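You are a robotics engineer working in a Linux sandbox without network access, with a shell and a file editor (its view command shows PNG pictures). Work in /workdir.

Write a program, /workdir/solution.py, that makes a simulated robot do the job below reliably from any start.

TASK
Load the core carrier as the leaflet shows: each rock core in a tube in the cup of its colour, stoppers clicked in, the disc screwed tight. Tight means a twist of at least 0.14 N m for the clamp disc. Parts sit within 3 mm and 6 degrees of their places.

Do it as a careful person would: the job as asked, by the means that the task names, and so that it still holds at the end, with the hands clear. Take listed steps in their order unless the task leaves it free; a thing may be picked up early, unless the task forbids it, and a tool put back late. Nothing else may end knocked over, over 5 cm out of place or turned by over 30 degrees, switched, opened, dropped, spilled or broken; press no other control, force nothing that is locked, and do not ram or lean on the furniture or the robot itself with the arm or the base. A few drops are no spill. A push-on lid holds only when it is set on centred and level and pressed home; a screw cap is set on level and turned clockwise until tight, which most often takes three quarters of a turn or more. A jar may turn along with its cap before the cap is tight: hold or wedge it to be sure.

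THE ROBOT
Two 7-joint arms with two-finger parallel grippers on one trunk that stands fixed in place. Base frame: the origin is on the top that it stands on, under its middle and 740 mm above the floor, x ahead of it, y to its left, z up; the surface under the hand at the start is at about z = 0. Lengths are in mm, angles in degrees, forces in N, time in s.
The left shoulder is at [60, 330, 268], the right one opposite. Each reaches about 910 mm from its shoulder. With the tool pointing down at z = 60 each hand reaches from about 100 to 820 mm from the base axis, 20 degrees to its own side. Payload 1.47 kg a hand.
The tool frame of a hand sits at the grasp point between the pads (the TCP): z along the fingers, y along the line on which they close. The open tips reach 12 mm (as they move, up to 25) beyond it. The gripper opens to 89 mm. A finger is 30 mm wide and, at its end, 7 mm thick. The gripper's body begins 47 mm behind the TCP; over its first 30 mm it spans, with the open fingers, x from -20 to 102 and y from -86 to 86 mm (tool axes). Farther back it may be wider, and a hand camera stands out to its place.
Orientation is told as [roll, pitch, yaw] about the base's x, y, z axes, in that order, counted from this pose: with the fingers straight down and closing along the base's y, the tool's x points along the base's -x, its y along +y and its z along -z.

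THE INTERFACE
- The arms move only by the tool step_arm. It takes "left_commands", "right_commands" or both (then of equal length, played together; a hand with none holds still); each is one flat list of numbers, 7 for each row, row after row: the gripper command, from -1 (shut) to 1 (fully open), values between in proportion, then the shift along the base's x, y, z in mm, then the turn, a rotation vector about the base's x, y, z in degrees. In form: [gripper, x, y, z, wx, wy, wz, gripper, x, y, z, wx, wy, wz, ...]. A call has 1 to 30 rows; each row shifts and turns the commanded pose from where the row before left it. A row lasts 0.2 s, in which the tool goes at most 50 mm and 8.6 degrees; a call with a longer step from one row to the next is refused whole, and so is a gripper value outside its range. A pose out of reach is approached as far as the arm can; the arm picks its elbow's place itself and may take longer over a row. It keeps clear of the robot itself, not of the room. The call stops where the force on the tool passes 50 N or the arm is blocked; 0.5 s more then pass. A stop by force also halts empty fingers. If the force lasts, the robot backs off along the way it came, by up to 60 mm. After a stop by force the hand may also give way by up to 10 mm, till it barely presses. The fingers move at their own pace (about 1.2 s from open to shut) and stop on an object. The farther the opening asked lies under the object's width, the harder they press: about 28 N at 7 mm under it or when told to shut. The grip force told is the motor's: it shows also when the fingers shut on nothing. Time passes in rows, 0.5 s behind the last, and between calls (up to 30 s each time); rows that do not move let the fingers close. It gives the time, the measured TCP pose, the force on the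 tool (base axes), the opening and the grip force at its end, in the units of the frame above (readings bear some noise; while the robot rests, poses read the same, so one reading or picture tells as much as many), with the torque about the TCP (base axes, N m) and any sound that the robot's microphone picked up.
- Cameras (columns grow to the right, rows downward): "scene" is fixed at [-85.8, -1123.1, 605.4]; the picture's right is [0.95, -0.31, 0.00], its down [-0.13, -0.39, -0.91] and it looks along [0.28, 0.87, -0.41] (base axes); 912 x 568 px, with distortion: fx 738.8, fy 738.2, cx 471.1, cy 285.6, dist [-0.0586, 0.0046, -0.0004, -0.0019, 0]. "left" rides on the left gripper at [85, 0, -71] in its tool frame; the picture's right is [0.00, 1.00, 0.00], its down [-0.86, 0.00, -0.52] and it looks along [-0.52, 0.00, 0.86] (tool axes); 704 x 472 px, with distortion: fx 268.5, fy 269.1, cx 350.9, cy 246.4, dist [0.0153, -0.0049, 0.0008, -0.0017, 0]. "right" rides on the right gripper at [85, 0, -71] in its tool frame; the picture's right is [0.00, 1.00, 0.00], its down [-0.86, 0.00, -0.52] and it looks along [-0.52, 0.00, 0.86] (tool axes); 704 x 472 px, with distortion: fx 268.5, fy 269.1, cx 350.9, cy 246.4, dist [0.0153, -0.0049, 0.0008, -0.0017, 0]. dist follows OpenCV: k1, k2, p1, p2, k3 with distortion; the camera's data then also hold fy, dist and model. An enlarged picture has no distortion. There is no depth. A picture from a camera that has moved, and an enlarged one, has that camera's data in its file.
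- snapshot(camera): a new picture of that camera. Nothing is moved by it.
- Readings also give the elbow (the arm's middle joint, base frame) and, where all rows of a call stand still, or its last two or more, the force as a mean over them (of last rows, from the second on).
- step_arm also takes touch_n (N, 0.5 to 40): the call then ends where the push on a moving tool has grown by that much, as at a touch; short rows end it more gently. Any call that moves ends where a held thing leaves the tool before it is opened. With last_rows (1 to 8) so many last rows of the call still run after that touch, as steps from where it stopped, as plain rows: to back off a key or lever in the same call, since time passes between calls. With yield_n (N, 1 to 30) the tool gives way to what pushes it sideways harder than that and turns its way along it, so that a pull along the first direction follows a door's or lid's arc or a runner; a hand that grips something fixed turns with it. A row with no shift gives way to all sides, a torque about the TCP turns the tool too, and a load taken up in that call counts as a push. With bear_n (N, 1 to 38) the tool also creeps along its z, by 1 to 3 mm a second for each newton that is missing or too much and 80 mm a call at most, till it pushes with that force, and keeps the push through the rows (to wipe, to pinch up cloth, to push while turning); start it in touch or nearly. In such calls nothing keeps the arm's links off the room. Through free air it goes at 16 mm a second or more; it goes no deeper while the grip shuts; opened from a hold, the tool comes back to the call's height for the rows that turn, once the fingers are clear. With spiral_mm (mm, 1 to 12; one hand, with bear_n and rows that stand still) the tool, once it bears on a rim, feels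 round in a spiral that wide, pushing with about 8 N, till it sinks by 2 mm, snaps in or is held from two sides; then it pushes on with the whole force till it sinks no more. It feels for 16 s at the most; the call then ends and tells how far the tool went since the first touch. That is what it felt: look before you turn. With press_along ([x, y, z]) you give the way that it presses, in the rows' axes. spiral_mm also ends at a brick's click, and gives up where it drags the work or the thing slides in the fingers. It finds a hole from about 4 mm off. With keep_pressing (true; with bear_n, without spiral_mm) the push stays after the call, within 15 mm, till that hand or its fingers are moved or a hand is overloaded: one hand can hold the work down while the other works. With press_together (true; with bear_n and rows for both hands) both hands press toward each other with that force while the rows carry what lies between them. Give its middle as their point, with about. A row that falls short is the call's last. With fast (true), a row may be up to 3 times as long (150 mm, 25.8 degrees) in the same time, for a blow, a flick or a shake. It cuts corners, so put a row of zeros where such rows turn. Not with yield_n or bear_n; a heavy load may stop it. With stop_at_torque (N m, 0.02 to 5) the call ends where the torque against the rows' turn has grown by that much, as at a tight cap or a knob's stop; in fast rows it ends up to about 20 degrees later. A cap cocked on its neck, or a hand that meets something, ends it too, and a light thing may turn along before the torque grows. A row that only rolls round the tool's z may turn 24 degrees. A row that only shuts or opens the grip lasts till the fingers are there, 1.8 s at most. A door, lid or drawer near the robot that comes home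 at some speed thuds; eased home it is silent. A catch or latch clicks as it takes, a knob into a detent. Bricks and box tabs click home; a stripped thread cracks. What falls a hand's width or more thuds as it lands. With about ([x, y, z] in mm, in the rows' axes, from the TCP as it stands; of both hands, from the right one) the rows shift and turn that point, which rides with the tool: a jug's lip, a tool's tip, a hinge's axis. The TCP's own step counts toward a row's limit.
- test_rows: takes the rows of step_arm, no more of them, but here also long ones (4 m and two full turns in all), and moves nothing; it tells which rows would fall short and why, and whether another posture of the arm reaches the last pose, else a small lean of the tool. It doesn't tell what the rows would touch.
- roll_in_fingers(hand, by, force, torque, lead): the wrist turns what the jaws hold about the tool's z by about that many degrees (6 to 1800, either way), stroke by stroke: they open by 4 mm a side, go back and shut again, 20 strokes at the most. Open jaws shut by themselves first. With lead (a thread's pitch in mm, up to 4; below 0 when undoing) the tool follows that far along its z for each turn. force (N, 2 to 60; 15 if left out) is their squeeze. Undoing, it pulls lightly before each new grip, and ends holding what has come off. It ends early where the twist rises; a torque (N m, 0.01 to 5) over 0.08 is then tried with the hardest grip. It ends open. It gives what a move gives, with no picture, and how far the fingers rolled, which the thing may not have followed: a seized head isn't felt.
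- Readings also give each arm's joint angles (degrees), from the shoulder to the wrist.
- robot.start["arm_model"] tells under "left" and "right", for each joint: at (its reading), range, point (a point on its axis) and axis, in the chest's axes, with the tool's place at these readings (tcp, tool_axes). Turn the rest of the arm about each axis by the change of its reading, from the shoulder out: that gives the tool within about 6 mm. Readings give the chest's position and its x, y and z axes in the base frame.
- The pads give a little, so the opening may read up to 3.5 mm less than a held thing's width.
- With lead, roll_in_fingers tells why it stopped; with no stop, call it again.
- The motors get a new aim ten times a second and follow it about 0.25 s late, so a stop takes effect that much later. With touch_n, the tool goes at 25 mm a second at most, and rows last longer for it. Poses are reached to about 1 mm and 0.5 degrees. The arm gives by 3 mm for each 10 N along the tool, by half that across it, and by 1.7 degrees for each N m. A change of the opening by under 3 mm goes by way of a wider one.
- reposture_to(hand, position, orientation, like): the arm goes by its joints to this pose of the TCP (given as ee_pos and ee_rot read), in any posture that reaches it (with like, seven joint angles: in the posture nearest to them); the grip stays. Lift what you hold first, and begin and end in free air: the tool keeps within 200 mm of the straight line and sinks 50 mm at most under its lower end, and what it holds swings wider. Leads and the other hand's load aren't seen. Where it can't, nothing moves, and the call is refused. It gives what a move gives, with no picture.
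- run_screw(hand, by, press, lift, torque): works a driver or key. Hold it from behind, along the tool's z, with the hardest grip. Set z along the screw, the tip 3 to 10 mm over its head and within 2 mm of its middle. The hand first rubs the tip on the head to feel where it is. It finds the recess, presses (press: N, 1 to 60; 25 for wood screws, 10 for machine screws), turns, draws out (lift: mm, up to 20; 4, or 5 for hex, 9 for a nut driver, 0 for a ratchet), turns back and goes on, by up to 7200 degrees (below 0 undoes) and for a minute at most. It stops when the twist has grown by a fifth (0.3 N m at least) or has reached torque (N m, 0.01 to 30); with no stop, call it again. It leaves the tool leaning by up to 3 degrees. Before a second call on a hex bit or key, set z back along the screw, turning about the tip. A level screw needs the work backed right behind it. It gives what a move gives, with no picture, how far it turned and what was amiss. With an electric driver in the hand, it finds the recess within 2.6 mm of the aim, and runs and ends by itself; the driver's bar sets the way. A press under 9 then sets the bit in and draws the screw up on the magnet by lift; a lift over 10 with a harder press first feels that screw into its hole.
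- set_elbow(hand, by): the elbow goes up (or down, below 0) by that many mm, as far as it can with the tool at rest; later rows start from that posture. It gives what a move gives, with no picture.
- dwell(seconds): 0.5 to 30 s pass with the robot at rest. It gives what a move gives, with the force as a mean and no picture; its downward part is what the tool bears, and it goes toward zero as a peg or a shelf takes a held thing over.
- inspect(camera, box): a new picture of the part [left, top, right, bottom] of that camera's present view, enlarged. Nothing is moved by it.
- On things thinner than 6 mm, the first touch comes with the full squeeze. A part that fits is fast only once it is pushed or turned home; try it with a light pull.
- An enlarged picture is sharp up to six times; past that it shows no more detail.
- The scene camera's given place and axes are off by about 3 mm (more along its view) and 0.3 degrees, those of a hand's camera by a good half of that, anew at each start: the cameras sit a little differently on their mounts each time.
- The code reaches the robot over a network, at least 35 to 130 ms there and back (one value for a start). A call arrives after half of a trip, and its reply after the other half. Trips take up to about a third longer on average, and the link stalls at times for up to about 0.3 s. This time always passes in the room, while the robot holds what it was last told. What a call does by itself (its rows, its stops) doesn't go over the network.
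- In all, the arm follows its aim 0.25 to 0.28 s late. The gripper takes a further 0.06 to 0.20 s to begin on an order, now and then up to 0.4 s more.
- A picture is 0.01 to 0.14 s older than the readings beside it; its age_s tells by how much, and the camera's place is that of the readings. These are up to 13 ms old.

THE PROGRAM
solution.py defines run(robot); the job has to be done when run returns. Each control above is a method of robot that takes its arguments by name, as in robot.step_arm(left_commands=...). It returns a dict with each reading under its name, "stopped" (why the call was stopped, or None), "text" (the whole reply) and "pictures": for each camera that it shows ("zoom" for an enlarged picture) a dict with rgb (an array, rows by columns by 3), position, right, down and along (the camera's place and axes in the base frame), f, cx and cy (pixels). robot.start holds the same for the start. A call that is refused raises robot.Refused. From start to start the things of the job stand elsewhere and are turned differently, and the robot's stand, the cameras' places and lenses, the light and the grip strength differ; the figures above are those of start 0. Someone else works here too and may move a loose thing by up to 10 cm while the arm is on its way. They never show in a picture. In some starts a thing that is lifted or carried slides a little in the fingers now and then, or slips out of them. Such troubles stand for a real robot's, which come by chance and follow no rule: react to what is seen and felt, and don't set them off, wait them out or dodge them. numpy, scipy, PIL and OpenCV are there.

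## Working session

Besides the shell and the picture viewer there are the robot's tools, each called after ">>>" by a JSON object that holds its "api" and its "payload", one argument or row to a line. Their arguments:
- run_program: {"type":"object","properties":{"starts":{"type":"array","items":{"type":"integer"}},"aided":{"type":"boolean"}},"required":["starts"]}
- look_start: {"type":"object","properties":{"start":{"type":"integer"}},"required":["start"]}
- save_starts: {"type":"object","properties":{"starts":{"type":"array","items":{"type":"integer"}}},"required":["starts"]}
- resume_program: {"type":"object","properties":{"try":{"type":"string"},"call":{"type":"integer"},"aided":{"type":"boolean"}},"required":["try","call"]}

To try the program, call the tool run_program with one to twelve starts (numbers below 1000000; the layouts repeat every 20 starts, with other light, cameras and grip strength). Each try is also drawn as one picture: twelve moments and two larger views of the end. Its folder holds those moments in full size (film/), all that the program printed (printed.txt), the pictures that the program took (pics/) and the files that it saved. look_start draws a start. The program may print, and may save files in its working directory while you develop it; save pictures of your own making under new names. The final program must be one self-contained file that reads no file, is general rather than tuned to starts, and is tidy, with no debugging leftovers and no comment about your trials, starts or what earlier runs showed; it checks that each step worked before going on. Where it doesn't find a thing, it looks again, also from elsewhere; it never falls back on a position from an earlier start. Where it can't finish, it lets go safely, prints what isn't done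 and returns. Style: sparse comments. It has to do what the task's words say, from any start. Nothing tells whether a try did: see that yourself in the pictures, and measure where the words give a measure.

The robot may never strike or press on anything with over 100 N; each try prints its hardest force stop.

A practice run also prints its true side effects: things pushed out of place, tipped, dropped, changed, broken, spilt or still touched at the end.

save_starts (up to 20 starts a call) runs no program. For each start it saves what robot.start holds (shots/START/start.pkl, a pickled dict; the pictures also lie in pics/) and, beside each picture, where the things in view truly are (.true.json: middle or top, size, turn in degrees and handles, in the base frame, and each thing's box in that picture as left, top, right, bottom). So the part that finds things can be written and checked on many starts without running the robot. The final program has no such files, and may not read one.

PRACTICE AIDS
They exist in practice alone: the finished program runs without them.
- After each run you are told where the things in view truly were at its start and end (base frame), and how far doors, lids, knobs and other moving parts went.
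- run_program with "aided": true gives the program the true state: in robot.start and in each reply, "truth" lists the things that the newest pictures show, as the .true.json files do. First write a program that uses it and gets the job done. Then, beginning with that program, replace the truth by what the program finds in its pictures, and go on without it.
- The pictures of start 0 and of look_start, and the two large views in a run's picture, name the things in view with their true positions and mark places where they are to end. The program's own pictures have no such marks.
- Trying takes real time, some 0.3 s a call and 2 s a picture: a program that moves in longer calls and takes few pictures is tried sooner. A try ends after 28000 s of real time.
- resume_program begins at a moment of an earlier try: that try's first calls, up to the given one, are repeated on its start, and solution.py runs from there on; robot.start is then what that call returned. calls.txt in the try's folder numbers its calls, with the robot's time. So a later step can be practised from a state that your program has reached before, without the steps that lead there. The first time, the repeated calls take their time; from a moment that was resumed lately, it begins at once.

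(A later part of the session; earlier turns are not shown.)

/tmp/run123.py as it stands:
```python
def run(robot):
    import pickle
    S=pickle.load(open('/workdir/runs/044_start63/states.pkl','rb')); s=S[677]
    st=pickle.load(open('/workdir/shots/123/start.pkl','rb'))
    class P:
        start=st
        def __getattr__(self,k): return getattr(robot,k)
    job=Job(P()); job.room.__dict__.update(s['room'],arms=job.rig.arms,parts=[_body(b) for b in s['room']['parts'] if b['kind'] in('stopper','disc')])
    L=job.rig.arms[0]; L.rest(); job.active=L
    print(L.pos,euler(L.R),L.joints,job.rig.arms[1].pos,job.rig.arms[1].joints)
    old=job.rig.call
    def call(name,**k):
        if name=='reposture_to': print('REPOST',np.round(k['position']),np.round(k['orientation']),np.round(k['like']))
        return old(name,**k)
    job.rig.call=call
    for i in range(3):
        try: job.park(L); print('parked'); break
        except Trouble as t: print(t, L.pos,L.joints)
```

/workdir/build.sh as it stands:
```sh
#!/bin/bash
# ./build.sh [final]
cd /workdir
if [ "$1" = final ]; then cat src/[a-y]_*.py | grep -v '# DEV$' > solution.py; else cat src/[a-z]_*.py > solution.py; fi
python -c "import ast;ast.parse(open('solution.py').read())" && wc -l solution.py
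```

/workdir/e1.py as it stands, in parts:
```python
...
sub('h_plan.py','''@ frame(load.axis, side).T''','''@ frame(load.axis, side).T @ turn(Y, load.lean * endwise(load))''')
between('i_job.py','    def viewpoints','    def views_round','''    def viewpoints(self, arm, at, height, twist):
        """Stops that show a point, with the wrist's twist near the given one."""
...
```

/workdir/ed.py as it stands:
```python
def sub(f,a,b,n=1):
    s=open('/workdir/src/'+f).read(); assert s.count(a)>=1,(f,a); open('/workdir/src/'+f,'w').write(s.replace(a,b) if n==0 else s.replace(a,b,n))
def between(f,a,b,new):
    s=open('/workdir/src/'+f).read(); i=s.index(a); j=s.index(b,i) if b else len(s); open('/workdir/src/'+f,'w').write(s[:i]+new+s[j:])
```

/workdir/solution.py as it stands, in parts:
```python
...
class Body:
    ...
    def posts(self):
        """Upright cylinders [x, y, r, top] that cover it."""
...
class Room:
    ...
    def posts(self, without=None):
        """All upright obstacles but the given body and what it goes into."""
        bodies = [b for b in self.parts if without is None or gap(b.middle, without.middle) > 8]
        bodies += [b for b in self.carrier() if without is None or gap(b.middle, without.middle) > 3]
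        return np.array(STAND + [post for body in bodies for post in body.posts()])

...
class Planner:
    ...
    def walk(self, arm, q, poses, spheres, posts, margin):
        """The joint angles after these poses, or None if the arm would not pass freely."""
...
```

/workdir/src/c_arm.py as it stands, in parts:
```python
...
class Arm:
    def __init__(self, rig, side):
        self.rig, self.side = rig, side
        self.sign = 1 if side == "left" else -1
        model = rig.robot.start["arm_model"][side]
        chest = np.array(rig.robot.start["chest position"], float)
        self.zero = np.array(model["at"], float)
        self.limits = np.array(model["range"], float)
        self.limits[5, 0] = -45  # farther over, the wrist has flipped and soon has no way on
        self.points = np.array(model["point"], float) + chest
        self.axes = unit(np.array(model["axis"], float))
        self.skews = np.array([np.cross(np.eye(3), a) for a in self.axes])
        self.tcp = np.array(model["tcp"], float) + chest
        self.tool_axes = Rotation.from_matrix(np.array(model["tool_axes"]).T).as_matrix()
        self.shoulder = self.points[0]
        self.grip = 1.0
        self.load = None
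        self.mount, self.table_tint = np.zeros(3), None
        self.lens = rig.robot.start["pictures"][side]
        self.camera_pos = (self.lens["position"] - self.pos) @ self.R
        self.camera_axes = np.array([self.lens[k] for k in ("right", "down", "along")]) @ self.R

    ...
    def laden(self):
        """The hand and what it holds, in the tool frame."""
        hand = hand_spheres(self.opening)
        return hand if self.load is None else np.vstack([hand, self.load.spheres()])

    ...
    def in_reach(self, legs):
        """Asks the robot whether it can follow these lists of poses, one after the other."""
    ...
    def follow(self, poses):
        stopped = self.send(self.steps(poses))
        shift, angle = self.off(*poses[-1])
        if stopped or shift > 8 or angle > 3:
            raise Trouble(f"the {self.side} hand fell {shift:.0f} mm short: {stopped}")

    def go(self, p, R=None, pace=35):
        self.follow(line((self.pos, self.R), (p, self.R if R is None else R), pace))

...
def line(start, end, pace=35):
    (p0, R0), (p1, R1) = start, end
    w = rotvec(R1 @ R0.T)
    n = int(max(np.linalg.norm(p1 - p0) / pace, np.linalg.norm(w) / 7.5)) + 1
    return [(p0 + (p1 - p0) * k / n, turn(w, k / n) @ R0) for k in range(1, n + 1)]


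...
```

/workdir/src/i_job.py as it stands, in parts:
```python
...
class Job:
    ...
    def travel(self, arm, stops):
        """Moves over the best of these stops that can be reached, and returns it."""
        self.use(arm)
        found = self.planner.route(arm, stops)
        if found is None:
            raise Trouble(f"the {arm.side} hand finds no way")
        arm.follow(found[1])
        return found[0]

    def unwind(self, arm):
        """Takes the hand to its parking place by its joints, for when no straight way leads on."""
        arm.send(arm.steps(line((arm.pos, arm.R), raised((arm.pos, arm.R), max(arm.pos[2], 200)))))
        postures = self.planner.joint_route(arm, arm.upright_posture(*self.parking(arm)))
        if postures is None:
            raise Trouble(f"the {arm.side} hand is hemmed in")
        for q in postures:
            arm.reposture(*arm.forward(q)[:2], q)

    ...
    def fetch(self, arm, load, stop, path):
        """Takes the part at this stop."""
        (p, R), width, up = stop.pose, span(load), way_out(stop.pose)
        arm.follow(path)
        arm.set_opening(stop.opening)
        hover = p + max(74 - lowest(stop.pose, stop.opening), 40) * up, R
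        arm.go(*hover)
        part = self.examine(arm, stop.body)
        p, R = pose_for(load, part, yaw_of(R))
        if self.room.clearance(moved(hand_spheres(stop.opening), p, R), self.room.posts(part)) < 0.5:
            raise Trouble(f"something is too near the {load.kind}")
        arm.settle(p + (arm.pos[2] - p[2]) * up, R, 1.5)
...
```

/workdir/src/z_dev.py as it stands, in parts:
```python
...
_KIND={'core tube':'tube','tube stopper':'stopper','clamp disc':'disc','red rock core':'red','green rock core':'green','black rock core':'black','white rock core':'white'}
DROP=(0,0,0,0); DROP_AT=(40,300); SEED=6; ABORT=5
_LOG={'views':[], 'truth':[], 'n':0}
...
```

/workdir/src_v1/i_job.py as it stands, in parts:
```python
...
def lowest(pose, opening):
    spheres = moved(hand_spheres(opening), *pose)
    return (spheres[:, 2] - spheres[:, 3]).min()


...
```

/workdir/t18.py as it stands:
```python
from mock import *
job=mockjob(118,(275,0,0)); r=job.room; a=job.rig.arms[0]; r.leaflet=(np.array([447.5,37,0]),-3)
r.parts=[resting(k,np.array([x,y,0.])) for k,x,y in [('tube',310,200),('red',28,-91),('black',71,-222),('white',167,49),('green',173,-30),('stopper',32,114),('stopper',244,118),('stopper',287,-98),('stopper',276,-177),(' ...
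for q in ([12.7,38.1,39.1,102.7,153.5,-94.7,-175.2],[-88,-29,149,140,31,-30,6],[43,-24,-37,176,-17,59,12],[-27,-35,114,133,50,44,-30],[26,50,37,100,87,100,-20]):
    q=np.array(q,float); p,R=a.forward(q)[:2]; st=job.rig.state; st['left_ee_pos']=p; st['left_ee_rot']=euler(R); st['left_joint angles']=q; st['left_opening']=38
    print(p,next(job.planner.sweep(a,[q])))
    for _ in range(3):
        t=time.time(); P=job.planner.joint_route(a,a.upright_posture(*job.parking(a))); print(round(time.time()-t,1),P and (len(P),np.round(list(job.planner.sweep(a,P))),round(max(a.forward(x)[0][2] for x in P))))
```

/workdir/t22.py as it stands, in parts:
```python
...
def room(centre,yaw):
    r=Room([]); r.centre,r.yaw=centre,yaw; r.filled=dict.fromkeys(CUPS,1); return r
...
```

```bash
cd /workdir && python - <<'E'
from ed import *
sub('c_arm.py','''        self.load = None
        self.mount,''','''        self.load = None
        self.trail = []
        self.mount,''')
sub('c_arm.py','''    def go(self, p, R=None, pace=35):''','''    def cross(self, poses):
        """Follows a way across the table, and keeps its high part as a way back."""
        self.trail = [pose for pose in poses if lowest(pose, 89) > 60]
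        self.follow(poses)

    def go(self, p, R=None, pace=35):''')
sub('i_job.py','arm.follow(found[1])','arm.cross(found[1])',0)
sub('i_job.py','arm.follow(path)','arm.cross(path)')
sub('i_job.py','''    def unwind(self, arm):
        """Takes the hand to its parking place by its joints, for when no straight way leads on."""
''','''    def retrace(self, arm):
        """Takes the hand back the way it came, if that is still open."""
        back, arm.trail = arm.trail[::-1], []
        poses = back and line((arm.pos, arm.R), back[0]) + back[1:]
        clear = poses and self.planner.walk(arm, arm.joints, poses, arm.laden(), self.room.posts(), 2) is not None
        if clear and arm.in_reach([poses]):
            arm.follow(poses)

    def unwind(self, arm):
        """Takes the hand to its parking place by its joints, for when no straight way leads on."""
        self.retrace(arm)
''')
E
sed -i 's/np.round(list(job.planner.sweep(a,P)))/np.round(np.min(list(job.planner.sweep(a,P)),0))/' t18.py; python t18.py
./build.sh && sed 's/^    old=job.rig.call/    job.active=job.rig.arms[1]; L.go(*job.travel(L,[Stop((np.array([-188.8,-234.6,118.6]),tool(-38.3)),89)]).pose); print(L.pos,L.joints)\n&/' /tmp/run123.py >> solution.py
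```

```text
[313.51 188.21 183.38] [ 98.06 398.98 147.91 316.62 561.79 393.51]
1.1 (12, array([ 39., 142., 199., 180., 187., 332.]), 320)
1.2 (13, array([ 37., 214., 196., 143., 187., 373.]), 357)
0.9 (13, array([ 46., 120., 197., 122., 187., 289.]), 378)
[422.36 -89.92  99.81] [ 24.11 267.05 285.6  400.19 660.08 502.36]
0.6 (17, array([ 37., 191., 257., 170., 187., 280.]), 330)
1.0 (17, array([ 50., 256., 257.,  69., 187., 373.]), 431)
0.9 (16, array([ 37., 161., 257., 113., 187., 279.]), 387)
[143.19 309.91  31.43] [  4.5  535.39 226.38 468.57 440.09 223.19]
0.4 (13, array([ 26., 412., 183., 200., 187., 229.]), 300)
0.7 (14, array([ 39., 412., 198., 200., 187., 333.]), 300)
0.4 (13, array([ 35., 412., 195., 200., 187., 263.]), 300)
[ 88.68 -99.54  32.37] [  3.84 147.23 346.53 467.63 650.46 168.68]
0.6 (13, array([ 34.,  38., 257.,  74., 187., 245.]), 426)
0.5 (11, array([ 84., 233., 257., 182., 187., 373.]), 318)
0.5 (12, array([ 37., 214., 257., 200., 187., 299.]), 300)
[ 167.41 -239.14  308.66] [ 58.49 100.38 309.75 191.34 510.86 247.41]
4.0 (13, array([ 34., 133., 257., 123., 187., 291.]), 377)
2.9 (11, array([ 47., 124., 257., 138., 187., 282.]), 362)
3.7 (10, array([ 39.,  60., 203.,  28., 187., 181.]), 472)
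2086 solution.py
```

>>> {"api": "resume_program", "payload": {
  "try": "050_start123",
  "call": 313
}}

```text
start 123: the program ran to its end; ended at 402 s after 16 calls; force stops 0; side effects: none; picture: runs/054_start123/film.png
truly, at the start (base frame, mm): core tube middle [230.0, 244.0, 29.0], turned 25.0 degrees; red rock core middle [229.0, -164.0, 22.0], turned -35.0 degrees; core tube middle [143.0, 175.0, 29.0], turned -65.0 degrees; black rock core middle [426.0, -235.0, 22.0], turned 87.0 degrees; core tube middle [43.0, -121.0, 29.0], turned 64.0 degrees; white rock core middle [358.0, -32.0, 22.0], turned 125.0 degrees; core tube middle [365.0, 31.0, 29.0], turned -53.0 degrees; green rock core middle [265.0, -213.0, 22.0], turned -127.0 degrees; tube stopper middle [286.0, 173.0, 10.0], turned -55.0 degrees; tube stopper middle [190.0, 26.0, 10.0], turned 40.0 degrees; tube stopper middle [309.0, 26.0, 10.0], turned 154.0 degrees; tube stopper middle [451.0, 238.0, 10.0], turned 176.0 degrees; clamp disc middle [236.0, -321.0, 12.0], turned 106.0 degrees; core carrier leaflet middle [564.0, -50.0, 133.0], turned -90.0 degrees
truly, at the end (base frame, mm): core tube middle [249.0, -25.0, 35.0], turned -125.0 degrees; red rock core middle [229.0, -164.0, 22.0], turned -35.0 degrees; core tube middle [300.0, -76.0, 35.0], turned 99.0 degrees; black rock core middle [300.0, -25.0, 32.0], turned 82.0 degrees; core tube middle [301.0, -25.0, 35.0], turned 60.0 degrees; white rock core middle [248.0, -25.0, 32.0], turned -161.0 degrees; core tube middle [250.0, -76.0, 35.0], turned -38.0 degrees; green rock core middle [265.0, -213.0, 22.0], turned -127.0 degrees; tube stopper middle [286.0, 173.0, 10.0], turned -55.0 degrees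; tube stopper middle [190.0, 26.0, 10.0], turned 40.0 degrees; tube stopper middle [309.0, 26.0, 10.0], turned 154.0 degrees; tube stopper middle [451.0, 238.0, 10.0], turned 176.0 degrees; clamp disc middle [236.0, -321.0, 12.0], turned 106.0 degrees
#1 [331.2 100.4 259.5] [0.20000000000000004, 35.1, 0.4] [  -8.2    2.2   37.4  110.7   15.4   98.6 -152. ] [ 293.1 -563.1  300. ] [ -44.9  -29.3    0.   132.4   -0.1   76.9 -160. ]
#7 [-189.5 -233.9  117.3] [ 84.4  41.3  39.8  86.5 -28.8  62.6 -88. ]
#10 REPOST [330. 100. 255.] [ 0. 35.  1.] [  12.    2.   17.  112.   16.   98. -152.]
#11 REPOST [443. 118. 240.] [ 3. 10. -9.] [  12.    2.   17.  112.    0.   77. -160.]
#12 REPOST [462. 301. 267.] [ 4.  6. 16.] [  -7.   -9.   11.  119.    0.   77. -160.]
#13 REPOST [403. 459. 288.] [ 3.  3. 41.] [ -26.  -19.    6.  125.    0.   77. -160.]
#14 REPOST [293. 563. 300.] [ 0. -0. 65.] [ -45.  -29.    0.  132.    0.   77. -160.]
#15 REPOST [293. 564. 300.] [ 0.  0. 65.] [ -45.  -29.    0.  132.    0.   77. -160.]
#16 parked
```

```bash
cd /workdir; grep -h "STUDY disc" runs/0*/printed.txt | awk '{for(i=1;i<=NF;i++) if($i=="tilt") print $(i+1)}' | sort -n | uniq -c; grep -h "DEV dropped" runs/0*/printed.txt | awk '{print $6}' | sort | uniq -c; grep -h "slipped" runs/0*/printed.txt | sed 's/^#[0-9]* //' | sort | uniq -c; cat slips.py | head -20
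```

```text
      1 180
      2 0
      1 62
      1 75
      1 77
      9 black
      2 disc
     11 green
     11 red
     23 stopper
     20 tube
      4 white
      1     raise Trouble(f"the {kind} slipped out of the fingers")
      1 <run_path>.Trouble: the red slipped out of the fingers
      1 Not finished: the red slipped out of the fingers
      2 TROUBLE the green slipped out of the fingers
      2 TROUBLE the stopper slipped out of the fingers
      1 TROUBLE the tube slipped out
      3 TROUBLE the tube slipped out of the fingers
      2 Trying again: the black slipped out of the fingers
      3 Trying again: the disc slipped out of the fingers
      3 Trying again: the red slipped out of the fingers
      5 Trying again: the stopper slipped out of the fingers
      8 Trying again: the tube slipped out of the fingers
      4 Trying again: the white slipped out of the fingers
import re,sys,json,glob,numpy as np
K={'core tube':'tube','tube stopper':'stopper','clamp disc':'disc','red rock core':'red','green rock core':'green','black rock core':'black','white rock core':'white'}
for d in sys.argv[1:]:
    try: L=open(d+'/trace.txt').read().split('\n'); J=json.load(open(d+'/views.json'))
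    except Exception: continue
    for i,l in enumerate(L):
        m=re.match(r'#(\d+) .*the (\w+) slipped out',l)
        if not m: continue
        n,k=int(m[1]),m[2]
        s=[x for x in L[max(0,i-6):i] if 'step_a' in x]; s=([x for x in s if 'left the tool' in x] or s)[-1]; p=np.array(re.search(r'\[(.*?)\]',s[s.index('step_a'):].split('}')[-1])[1].split(),float); row=re.search(r'row (\d+)',s); rows=re.search(r'step_a . (\d+)',s)[1]
        b=[e for e in J if e['n']<n][-1]; before=[t for t in b['truth'] if K.get(t['name'])==k]
        after=[t for e in J if n<e['n']<n+60 for t in e['truth'] if K.get(t['name'])==k and all(np.linalg.norm(np.array(t['centre'])-u['centre'])>4 for u in before)]
        print(d[5:],k,'from',np.round(b['p'][:2]),'at',p.round(),'row',row and row[1],'/',rows,'->',after and (after[0]['centre'],after[0]['tilt'],round(np.hypot(*(p[:2]-after[0]['centre'][:2])))))
```

```bash
cd /workdir && for f in $(grep -l -E "disc slipped|dropped disc" runs/0*/printed.txt); do echo "== $f"; grep -A12 -E "disc slipped|dropped disc" $f | cut -c1-150 | head -14; done; python slips.py runs/0[1-4]*_start* 2>/dev/null | cut -c1-170
```

```text
== runs/018_start66/printed.txt
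#1475 Trying again: DEV dropped disc 27 before
#1540 STUDY disc [ 226. -124.   12.] tilt 180 0.74 disc err [-0.2  0.2 -0. ] 180
#1540 Trying again: no hand gets at the disc
#1540 Trying again: no hand gets at the disc
#1540 Trying again: no hand gets at the disc
#1543 Trying again: no hand gets at the disc
#1543 Trying again: no hand gets at the disc
#1543 Trying again: no hand gets at the disc
#1543 Trying again: no hand gets at the disc
#1543 Trying again: no hand gets at the disc
#1543 Trying again: no hand gets at the disc
#1543 Trying again: no hand gets at the disc
#1543 Trying again: no hand gets at the disc
== runs/019_start92/printed.txt
#767 Trying again: the disc slipped out of the fingers
#843 The carrier is loaded and clamped.
#843 END {'black': 3, 'white': 3, 'green': 3, 'red': 3} True 1077.0 cpu 113
== runs/026_start60/printed.txt
#617 Trying again: the disc slipped out of the fingers
#701 []
#701 END {'black': 3, 'white': 3, 'green': 3, 'red': 3} True 900.5 cpu 81
== runs/044_start64/printed.txt
#888 Trying again: DEV dropped disc 111 before
#966 The carrier is loaded and clamped.
#966 END {'black': 3, 'white': 3, 'green': 3, 'red': 3} True 1203.5 cpu 122
== runs/050_start121/printed.txt
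Trying again: the disc slipped out of the fingers
The carrier is loaded and clamped.
010_start60 tube from [452. 268.] at [386.  46. 179.] row 14 / 17 -> ([374.0, 164.0, 14.0], 90, 118)
011_start60 green from [ 276. -128.] at [300. -78. 146.] row 6 / 6 -> ([274.0, -135.0, 22.0], 0, 63)
011_start71 green from [447. -32.] at [404.  46. 146.] row 8 / 14 -> ([461.0, -7.0, 10.0], 90, 78)
011_start71 stopper from [374. 168.] at [348. 206. 152.] row 8 / 9 -> ([380.0, 170.0, 10.0], 0, 48)
012_start61 stopper from [ 89. 103.] at [323. -13. 129.] row 14 / 14 -> ([265.0, 37.0, 15.0], 90, 77)
012_start62 tube from [368.  53.] at [350. -25. 135.] row 6 / 6 -> ([332.0, 56.0, 14.0], 90, 83)
012_start62 tube from [148. -96.] at [290. -30. 135.] row 10 / 10 -> ([163.0, -43.0, 14.0], 90, 127)
012_start62 red from [350. -75.] at [ 291. -566.  295.] row None / 20 -> []
015_start67 tube from [353. 170.] at [300.  25. 136.] row None / 9 -> ([308.0, 98.0, 14.0], 90, 73)
019_start88 stopper from [250. 104.] at [ 333. -126.  152.] row 18 / 19 -> ([251.0, -62.0, 10.0], 180, 104)
019_start90 tube from [243. 440.] at [293.  74. 175.] row 20 / 20 -> ([294.0, 244.0, 14.0], 90, 170)
019_start92 white from [408.   1.] at [366.  32. 171.] row 8 / 9 -> ([421.0, -78.0, 10.0], 90, 123)
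019_start92 white from [410. -90.] at [411. -90. 107.] row 7 / 30 -> ([405.0, -109.0, 10.0], 90, 20)
019_start92 disc from [291. -75.] at [295. -60. 181.] row 7 / 10 -> ([294.0, -72.0, 12.0], 0, 12)
020_start94 red from [ 382. -341.] at [ 356. -126.  147.] row 13 / 13 -> ([363.0, -275.0, 10.0], 90, 150)
020_start94 red from [ 366. -261.] at [ 369. -158.  124.] row 16 / 23 -> ([131.0, -300.0, 10.0], 90, 277)
026_start60 stopper from [212. 161.] at [350. -24. 130.] row None / 1 -> ([304.0, 30.0, 10.0], 0, 71)
026_start60 disc from [ 363. -305.] at [ 357. -267.  180.] row 8 / 15 -> []
032_start60 white from [148. 310.] at [196. 297.  58.] row 4 / 8 -> ([137.0, 312.0, 10.0], 90, 61)
032_start60 black from [310. 126.] at [349. -26. 147.] row 12 / 12 -> ([336.0, 29.0, 22.0], 0, 56)
043_start67 tube from [296. 119.] at [375. 186. 117.] row 18 / 18 -> ([358.0, 106.0, 14.0], 90, 82)
043_start67 red from [ 285. -152.] at [296. -73. 146.] row 10 / 11 -> ([285.0, -112.0, 22.0], 180, 41)
044_start66 stopper from [343. 241.] at [346. 232. 104.] row 14 / 22 -> ([368.0, 128.0, 13.0], 42, 106)
044_start68 tube from [278.   1.] at [298.   4. 109.] row 9 / 18 -> ([292.0, 5.0, 29.0], 0, 6)
```

```bash
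cd /workdir && sed -i 's/^DROP=(0,0,0,0); DROP_AT=(40,300); SEED=6/DROP=(0.25,0.3,0.25,0.55); DROP_AT=(50,300); SEED=7/' src/z_dev.py && ./build.sh
```

```text
2086 solution.py
```

>>> {"api": "run_program", "payload": {
  "starts": [211,212,213,215,217,219],
  "aided": true
}}

```text
start 211: the program ran to its end; ended at 1314 s after 1043 calls; force stops 0; side effects: none; picture: runs/055_start211/film.png
truly, at the start (base frame, mm): core tube middle [419.0, 108.0, 29.0], turned -6.0 degrees; red rock core middle [220.0, 243.0, 22.0], turned 17.0 degrees; core tube middle [159.0, 520.0, 29.0], turned -61.0 degrees; black rock core middle [228.0, 181.0, 22.0], turned -54.0 degrees; core tube middle [438.0, 408.0, 29.0], turned 106.0 degrees; white rock core middle [436.0, 234.0, 22.0], turned -132.0 degrees; core tube middle [301.0, 138.0, 29.0], turned -163.0 degrees; green rock core middle [446.0, -31.0, 22.0], turned -139.0 degrees; tube stopper middle [346.0, 394.0, 10.0], turned -64.0 degrees; tube stopper middle [446.0, 554.0, 10.0], turned 167.0 degrees; tube stopper middle [414.0, 483.0, 10.0], turned 34.0 degrees; tube stopper middle [374.0, 169.0, 10.0], turned -25.0 degrees; core carrier leaflet middle [606.0, 232.0, 133.0], turned -91.0 degrees
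truly, at the end (base frame, mm): core tube middle [350.0, 224.0, 35.0], turned 11.0 degrees; red rock core middle [350.0, 225.0, 32.0], turned 18.0 degrees; core tube middle [300.0, 276.0, 35.0], turned -151.0 degrees; black rock core middle [350.0, 276.0, 32.0], turned 57.0 degrees; core tube middle [300.0, 225.0, 35.0], turned -25.0 degrees; white rock core middle [300.0, 276.0, 32.0], turned -139.0 degrees; core tube middle [350.0, 275.0, 35.0], turned -65.0 degrees; green rock core middle [301.0, 225.0, 32.0], turned -82.0 degrees; tube stopper middle [300.0, 276.0, 67.0], turned -120.0 degrees; tube stopper middle [350.0, 275.0, 67.0], turned -148.0 degrees; tube stopper middle [300.0, 225.0, 67.0], turned 19.0 degrees; tube stopper middle [350.0, 224.0, 67.0], turned -39.0 degrees; clamp disc middle [325.0, 250.0, 88.0], turned 80.0 degrees
#137 Trying again: DEV dropped tube 106 before
#203 STUDY tube [426. 416.  14.] tilt 90 0.55 tube err [-0.3  0.4 -0.1] 90
#390 Trying again: DEV dropped black 110 before
#447 STUDY black [227. 222.  10.] tilt 90 0.67 black err [-0.3  0.6 -0.2] 90
#531 STUDY black [256. 100.  10.] tilt 90 0.63 black err [-0.9  0.7 -0.2] 90
#667 Trying again: DEV dropped stopper 126 before
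#723 Trying again: the stopper is not as it was
#742 STUDY stopper [433. 368.  10.] tilt 180 0.64 stopper err [-0.4  0.3 -0.4] 180
#811 STUDY stopper [434. 454.  10.] tilt 0 0.69 stopper err [-0.6 -0.2 -0.5] 0
#830 Trying again: DEV dropped stopper 199 before
#959 Trying again: DEV dropped disc 129 before
#1043 The carrier is loaded and clamped.
#1043 END {'black': 3, 'white': 3, 'green': 3, 'red': 3} True 1313.9 cpu 136

start 212: the program ran to its end; ended at 3136 s after 2732 calls; force stops 0; side effects: none; picture: runs/055_start212/film.png
truly, at the start (base frame, mm): core tube middle [374.0, 135.0, 29.0], turned -21.0 degrees; red rock core middle [452.0, -86.0, 22.0], turned 53.0 degrees; core tube middle [461.0, 93.0, 29.0], turned 34.0 degrees; black rock core middle [107.0, 20.0, 22.0], turned -96.0 degrees; core tube middle [152.0, -142.0, 29.0], turned 175.0 degrees; white rock core middle [409.0, 1.0, 22.0], turned -120.0 degrees; core tube middle [181.0, 160.0, 29.0], turned -36.0 degrees; green rock core middle [205.0, -180.0, 22.0], turned 72.0 degrees; tube stopper middle [166.0, 253.0, 10.0], turned 56.0 degrees; tube stopper middle [174.0, 330.0, 10.0], turned -48.0 degrees; tube stopper middle [359.0, 267.0, 10.0], turned -168.0 degrees; tube stopper middle [185.0, 8.0, 10.0], turned 139.0 degrees; clamp disc middle [291.0, -75.0, 12.0], turned -65.0 degrees; core carrier leaflet middle [607.0, 29.0, 133.0], turned -92.0 degrees
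truly, at the end (base frame, mm): core tube middle [300.0, 24.0, 35.0], turned -14.0 degrees; red rock core middle [350.0, 25.0, 32.0], turned 129.0 degrees; core tube middle [351.0, 75.0, 35.0], turned 49.0 degrees; black rock core middle [350.0, 75.0, 32.0], turned -125.0 degrees; core tube middle [300.0, 75.0, 35.0], turned -110.0 degrees; white rock core middle [300.0, 76.0, 32.0], turned -64.0 degrees; core tube middle [350.0, 24.0, 35.0], turned -163.0 degrees; green rock core middle [299.0, 24.0, 32.0], turned 38.0 degrees; tube stopper middle [350.0, 24.0, 67.0], turned 41.0 degrees; tube stopper middle [300.0, 75.0, 67.0], turned -93.0 degrees; tube stopper middle [300.0, 24.0, 67.0], turned -9.0 degrees; tube stopper middle [351.0, 75.0, 67.0], turned 109.0 degrees; clamp disc middle [371.0, -110.0, 12.0], turned 111.0 degrees
10.] tilt 90 0.68 green err [-0.6 -0.1 -0.2] 90
#860 STUDY green [ 435. -174.   10.] tilt 90 0.53 green err [-0.8 -0.2 -0.2] 90
#907 Trying again: DEV dropped green 241 before
#972 STUDY green [ 408. -191.   10.] tilt 90 0.68 green err [-0.4  0.2 -0.2] 90
#1014 STUDY green [ 409. -199.    9.] tilt 90 0.71 green err [-0.6 -0.  -1.1] 90
#1031 Trying again: the right hand finds no way
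#1031 Trying again: the right hand finds no way
#1031 Trying again: the right hand finds no way
#1033 Trying again: the right hand finds no way
#1079 Trying again: DEV dropped green 276 before
#1142 STUDY green [ 312. -204.   10.] tilt 90 0.75 green err [ 0.1  0.2 -0.3] 90
#1192 Trying again: DEV dropped green 55 before
#1258 STUDY green [330. -29.  10.] tilt 90 0.64 green err [-0.   0.1 -0.2] 90
#1305 STUDY green [ 431. -107.    9.] tilt 91 0.72 green err [-0.8  0.  -0.8] 90
#1355 Trying again: DEV dropped green 157 before
#1415 STUDY green [464. -79.  10.] tilt 90 0.75 green err [-0.1 -0.3 -0.2] 90
#1531 Trying again: DEV dropped stopper 135 before
#1590 Trying again: the stopper is not as it was
#1609 STUDY stopper [371. 209.  13.] tilt 58 0.58 stopper err [0.3 0.5 0.2] 56
#1660 Trying again: DEV dropped stopper 201 before
#1719 Trying again: the stopper is not as it was
#1738 STUDY stopper [357. 293.  10.] tilt 180 0.7 stopper err [-0.2  0.4 -0.4] 180
#1894 STUDY stopper [335. 223.  14.] tilt 90 0.57 stopper err [-0.   0.2 -0.5] 90
#1942 Trying again: DEV dropped stopper 204 before
#1998 Trying again: the stopper is not as it was
#2024 STUDY stopper [367. 402.  13.] tilt 58 0.58 stopper err [-0.1 -0.3  0.2] 56
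#2045 Trying again: the stopper slipped out of the fingers
#2108 STUDY stopper [314. 296.  15.] tilt 90 0.65 stopper err [ 0.4  0.  -0.5] 90
#2156 STUDY stopper [310. 225.  14.] tilt 90 0.55 stopper err [0.3 0.6 0.5] 90
#2205 Trying again: DEV dropped stopper 202 before
#2298 Trying again: DEV dropped disc 129 before
#2359 Trying again: DEV dropped disc 130 before
#2425 Trying again: DEV dropped disc 127 before
#2493 Trying again: DEV dropped disc 74 before
#2559 STUDY disc [ 370. -110.   12.] tilt 180 0.75 disc err [-0.6 -0.3 -0. ] 180
#2559 Trying again: no hand gets at the disc
#2603 Trying again: no hand gets at the disc
#2644 Trying again: no hand gets at the disc
#2685 Trying again: no hand gets at the disc
#2729 Trying again: no hand gets at the disc
#2732 Not done: disc screwed tight
#2732 END {'black': 3, 'white': 3, 'green': 3, 'red': 3} False 3136.0 cpu 314

start 213: the program ran to its end; ended at 1138 s after 933 calls; force stops 0; side effects: none; picture: runs/055_start213/film.png
truly, at the start (base frame, mm): core tube middle [190.0, -5.0, 29.0], turned 31.0 degrees; red rock core middle [323.0, -290.0, 22.0], turned -129.0 degrees; core tube middle [392.0, 89.0, 29.0], turned 62.0 degrees; black rock core middle [309.0, -25.0, 22.0], turned 92.0 degrees; core tube middle [227.0, 117.0, 29.0], turned -93.0 degrees; white rock core middle [252.0, -206.0, 22.0], turned -153.0 degrees; core tube middle [267.0, 31.0, 29.0], turned -19.0 degrees; green rock core middle [323.0, -175.0, 22.0], turned -131.0 degrees; tube stopper middle [118.0, 166.0, 10.0], turned 156.0 degrees; tube stopper middle [394.0, 169.0, 10.0], turned -21.0 degrees; tube stopper middle [427.0, 4.0, 10.0], turned 45.0 degrees; tube stopper middle [134.0, 40.0, 10.0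], turned 28.0 degrees; clamp disc middle [306.0, -427.0, 12.0], turned 91.0 degrees; core carrier leaflet middle [566.0, -66.0, 133.0], turned -89.0 degrees
truly, at the end (base frame, mm): core tube middle [250.0, -75.0, 35.0], turned 89.0 degrees; red rock core middle [301.0, -126.0, 32.0], turned -94.0 degrees; core tube middle [300.0, -126.0, 35.0], turned -29.0 degrees; black rock core middle [300.0, -75.0, 32.0], turned 93.0 degrees; core tube middle [250.0, -126.0, 35.0], turned -122.0 degrees; white rock core middle [249.0, -75.0, 32.0], turned -70.0 degrees; core tube middle [300.0, -75.0, 35.0], turned -34.0 degrees; green rock core middle [250.0, -125.0, 32.0], turned -146.0 degrees; tube stopper middle [300.0, -126.0, 67.0], turned 66.0 degrees; tube stopper middle [249.0, -75.0, 67.0], turned -36.0 degrees; tube stopper middle [300.0, -75.0, 67.0], turned -148.0 degrees; tube stopper middle [250.0, -126.0, 67.0], turned -3.0 degrees; clamp disc middle [275.0, -100.0, 88.0], turned 129.0 degrees
#274 Trying again: DEV dropped red 82 before
#340 STUDY red [ 313. -251.   10.] tilt 90 0.79 red err [-0.9  0.2 -0.2] 90
#413 STUDY red [308.  52.  10.] tilt 90 0.74 red err [ 0.1  0.2 -0.2] 90
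#531 Trying again: DEV dropped stopper 192 before
#725 Trying again: DEV dropped disc 192 before
#791 Trying again: DEV dropped disc 153 before
#852 Trying again: DEV dropped disc 122 before
#933 The carrier is loaded and clamped.
#933 END {'black': 3, 'white': 3, 'green': 3, 'red': 3} True 1138.2 cpu 107

start 215: the program ran to its end; ended at 1301 s after 1049 calls; force stops 0; side effects: none; picture: runs/055_start215/film.png
truly, at the start (base frame, mm): core tube middle [163.0, -214.0, 29.0], turned -158.0 degrees; red rock core middle [224.0, 38.0, 22.0], turned -139.0 degrees; core tube middle [441.0, 154.0, 29.0], turned -96.0 degrees; black rock core middle [200.0, 100.0, 22.0], turned 176.0 degrees; core tube middle [357.0, -138.0, 29.0], turned 122.0 degrees; white rock core middle [422.0, -95.0, 22.0], turned -131.0 degrees; core tube middle [464.0, 251.0, 29.0], turned 132.0 degrees; green rock core middle [204.0, -60.0, 22.0], turned 104.0 degrees; tube stopper middle [468.0, -25.0, 10.0], turned 91.0 degrees; tube stopper middle [304.0, 53.0, 10.0], turned 139.0 degrees; tube stopper middle [389.0, 55.0, 10.0], turned 114.0 degrees; clamp disc middle [364.0, -237.0, 12.0], turned -116.0 degrees; core carrier leaflet middle [613.0, -49.0, 133.0], turned -89.0 degrees
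truly, at the end (base frame, mm): core tube middle [299.0, -76.0, 35.0], turned -159.0 degrees; red rock core middle [351.0, -75.0, 32.0], turned -166.0 degrees; core tube middle [300.0, -24.0, 35.0], turned -112.0 degrees; black rock core middle [350.0, -23.0, 32.0], turned -158.0 degrees; core tube middle [351.0, -24.0, 35.0], turned 137.0 degrees; white rock core middle [300.0, -24.0, 32.0], turned -141.0 degrees; core tube middle [350.0, -76.0, 35.0], turned 87.0 degrees; green rock core middle [300.0, -75.0, 32.0], turned 90.0 degrees; tube stopper middle [351.0, -24.0, 67.0], turned 1.0 degrees; tube stopper middle [350.0, -76.0, 67.0], turned 125.0 degrees; tube stopper middle [300.0, -24.0, 67.0], turned 114.0 degrees; tube stopper middle [299.0, -76.0, 67.0], turned 112.0 degrees; clamp disc middle [325.0, -50.0, 88.0], turned -95.0 degrees
#242 Trying again: DEV dropped black 140 before
#305 STUDY black [258.  31.  13.] tilt 100 0.7 black err [-0.3 -0.1 -0.4] 81
#407 STUDY black [283. 152.  10.] tilt 90 0.78 black err [ 0.3  0.6 -0.2] 90
#452 Trying again: DEV dropped black 184 before
#515 STUDY black [314. 157.  10.] tilt 90 0.68 black err [-0.2  1.1 -0.2] 90
#590 Trying again: the stopper is not between the fingers
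#750 Trying again: DEV dropped stopper 141 before
#803 Trying again: the stopper is not as it was
#822 STUDY stopper [234.  45.  13.] tilt 58 0.56 stopper err [0.4 0.2 0.2] 56
#869 Trying again: DEV dropped stopper 154 before
#965 Trying again: DEV dropped disc 191 before
#1049 The carrier is loaded and clamped.
#1049 END {'black': 3, 'white': 3, 'green': 3, 'red': 3} True 1301.0 cpu 129

start 217: the program ran to its end; ended at 1473 s after 1269 calls; force stops 0; side effects: cc clamp was dropped, not set down; picture: runs/055_start217/film.png
truly, at the start (base frame, mm): core tube middle [215.0, 305.0, 29.0], turned -94.0 degrees; red rock core middle [405.0, -70.0, 22.0], turned -104.0 degrees; core tube middle [424.0, 112.0, 29.0], turned -171.0 degrees; black rock core middle [253.0, -288.0, 22.0], turned -5.0 degrees; core tube middle [255.0, 360.0, 29.0], turned 65.0 degrees; white rock core middle [99.0, -173.0, 22.0], turned -176.0 degrees; core tube middle [222.0, 19.0, 29.0], turned -104.0 degrees; green rock core middle [362.0, -32.0, 22.0], turned 2.0 degrees; tube stopper middle [351.0, 348.0, 10.0], turned -166.0 degrees; tube stopper middle [391.0, 172.0, 10.0], turned -51.0 degrees; tube stopper middle [385.0, 290.0, 10.0], turned -129.0 degrees; tube stopper middle [149.0, -43.0, 10.0], turned 22.0 degrees; clamp disc middle [254.0, -97.0, 12.0], turned 45.0 degrees; core carrier leaflet middle [613.0, 36.0, 133.0], turned -91.0 degrees
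truly, at the end (base frame, mm): core tube middle [350.0, 25.0, 35.0], turned -112.0 degrees; red rock core middle [350.0, 24.0, 32.0], turned -30.0 degrees; core tube middle [350.0, 75.0, 35.0], turned -173.0 degrees; black rock core middle [350.0, 75.0, 32.0], turned 11.0 degrees; core tube middle [299.0, 75.0, 35.0], turned -10.0 degrees; white rock core middle [299.0, 75.0, 32.0], turned -118.0 degrees; core tube middle [300.0, 25.0, 35.0], turned -104.0 degrees; green rock core middle [299.0, 25.0, 32.0], turned 80.0 degrees; tube stopper middle [350.0, 25.0, 67.0], turned 148.0 degrees; tube stopper middle [299.0, 75.0, 67.0], turned -35.0 degrees; tube stopper middle [300.0, 25.0, 67.0], turned -82.0 degrees; tube stopper middle [350.0, 75.0, 67.0], turned -7.0 degrees; clamp disc middle [323.0, -80.0, 12.0], turned -69.0 degrees
#126 Trying again: DEV dropped tube 83 before
#186 STUDY tube [424. 283.  14.] tilt 90 0.54 tube err [-0.  -0.2 -0.1] 90
#327 Trying again: DEV dropped green 75 before
#390 STUDY green [508.  29.  10.] tilt 90 0.67 green err [ 0.2 -0.5 -0.2] 90
#522 STUDY green [462. -98.  10.] tilt 90 0.62 green err [ 0.6  0.1 -0.2] 90
#569 Trying again: DEV dropped green 204 before
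#634 STUDY green [423. -97.  10.] tilt 90 0.71 green err [ 0.4 -0.5 -0.2] 90
#838 Trying again: DEV dropped disc 54 before
#898 Trying again: DEV dropped disc 133 before
#965 Trying again: DEV dropped disc 131 before
#1030 Trying again: DEV dropped disc 51 before
#1096 STUDY disc [324. -80.  12.] tilt 180 0.77 disc err [ 0.5  0.3 -0. ] 180
#1096 Trying again: no hand gets at the disc
#1140 Trying again: no hand gets at the disc
#1181 Trying again: no hand gets at the disc
#1222 Trying again: no hand gets at the disc
#1266 Trying again: no hand gets at the disc
#1269 Not done: disc screwed tight
#1269 END {'black': 3, 'white': 3, 'green': 3, 'red': 3} False 1472.7 cpu 137

start 219: the program ran to its end; ended at 1971 s after 1561 calls; force stops 0; side effects: none; picture: runs/055_start219/film.png
truly, at the start (base frame, mm): core tube middle [90.0, -132.0, 29.0], turned -167.0 degrees; red rock core middle [290.0, -254.0, 22.0], turned 63.0 degrees; core tube middle [326.0, -168.0, 29.0], turned 76.0 degrees; black rock core middle [258.0, -31.0, 22.0], turned -68.0 degrees; core tube middle [132.0, -244.0, 29.0], turned -23.0 degrees; core tube middle [351.0, 117.0, 29.0], turned -78.0 degrees; green rock core middle [48.0, -224.0, 22.0], turned 175.0 degrees; tube stopper middle [-23.0, -123.0, 10.0], turned -160.0 degrees; tube stopper middle [220.0, 149.0, 10.0], turned 91.0 degrees; tube stopper middle [234.0, 53.0, 10.0], turned 141.0 degrees; tube stopper middle [112.0, 113.0, 10.0], turned -124.0 degrees; clamp disc middle [218.0, -347.0, 12.0], turned 166.0 degrees; core carrier leaflet middle [511.0, -171.0, 133.0], turned -90.0 degrees
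truly, at the end (base frame, mm): core tube middle [199.0, -125.0, 35.0], turned 149.0 degrees; red rock core middle [250.0, -176.0, 32.0], turned 20.0 degrees; core tube middle [251.0, -125.0, 35.0], turned 91.0 degrees; black rock core middle [251.0, -126.0, 32.0], turned -14.0 degrees; core tube middle [199.0, -176.0, 35.0], turned -53.0 degrees; white rock core middle [200.0, -125.0, 32.0], turned -111.0 degrees; core tube middle [250.0, -175.0, 35.0], turned 45.0 degrees; green rock core middle [200.0, -175.0, 32.0], turned 152.0 degrees; tube stopper middle [199.0, -125.0, 67.0], turned -70.0 degrees; tube stopper middle [199.0, -176.0, 67.0], turned -43.0 degrees; tube stopper middle [251.0, -125.0, 67.0], turned 126.0 degrees; tube stopper middle [250.0, -175.0, 67.0], turned -124.0 degrees; clamp disc middle [225.0, -150.0, 88.0], turned 132.0 degrees
#127 Trying again: DEV dropped tube 156 before
#190 STUDY tube [325.  23.  14.] tilt 90 0.52 tube err [ 0.6 -0.4 -0.1] 90
#210 Trying again: DEV dropped tube 119 before
#279 STUDY tube [112. -98.  14.] tilt 90 0.46 tube err [-0.6  0.4 -0.1] 90
#339 Trying again: the spot on the table is taken
#346 Trying again: the spot on the table is taken
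#353 Trying again: the spot on the table is taken
#360 Trying again: the spot on the table is taken
#367 Trying again: the spot on the table is taken
#376 Trying again: the spot on the table is taken
#405 Trying again: the spot on the table is taken
#461 Trying again: the tube is not where it was
#504 STUDY tube [337.  45.  14.] tilt 90 0.55 tube err [-0.1 -0.8 -0. ] 90
#578 Trying again: the black slipped out of the fingers
#638 STUDY black [275. -24.  10.] tilt 90 0.64 black err [ 0.2 -0.5 -0.3] 90
#830 Trying again: DEV dropped stopper 168 before
#892 Trying again: DEV dropped stopper 74 before
#948 Trying again: the stopper is not as it was
#967 STUDY stopper [196. -37.  13.] tilt 58 0.58 stopper err [-0.5  0.   0.2] 56
#1070 Trying again: DEV dropped stopper 182 before
#1199 Trying again: DEV dropped disc 152 before
#1267 Trying again: DEV dropped disc 124 before
#1337 Trying again: DEV dropped disc 122 before
#1407 Trying again: DEV dropped disc 138 before
#1477 Trying again: DEV dropped disc 141 before
#1561 The carrier is loaded and clamped.
#1561 END {'black': 3, 'white': 3, 'green': 3, 'red': 3} True 1970.6 cpu 200
```

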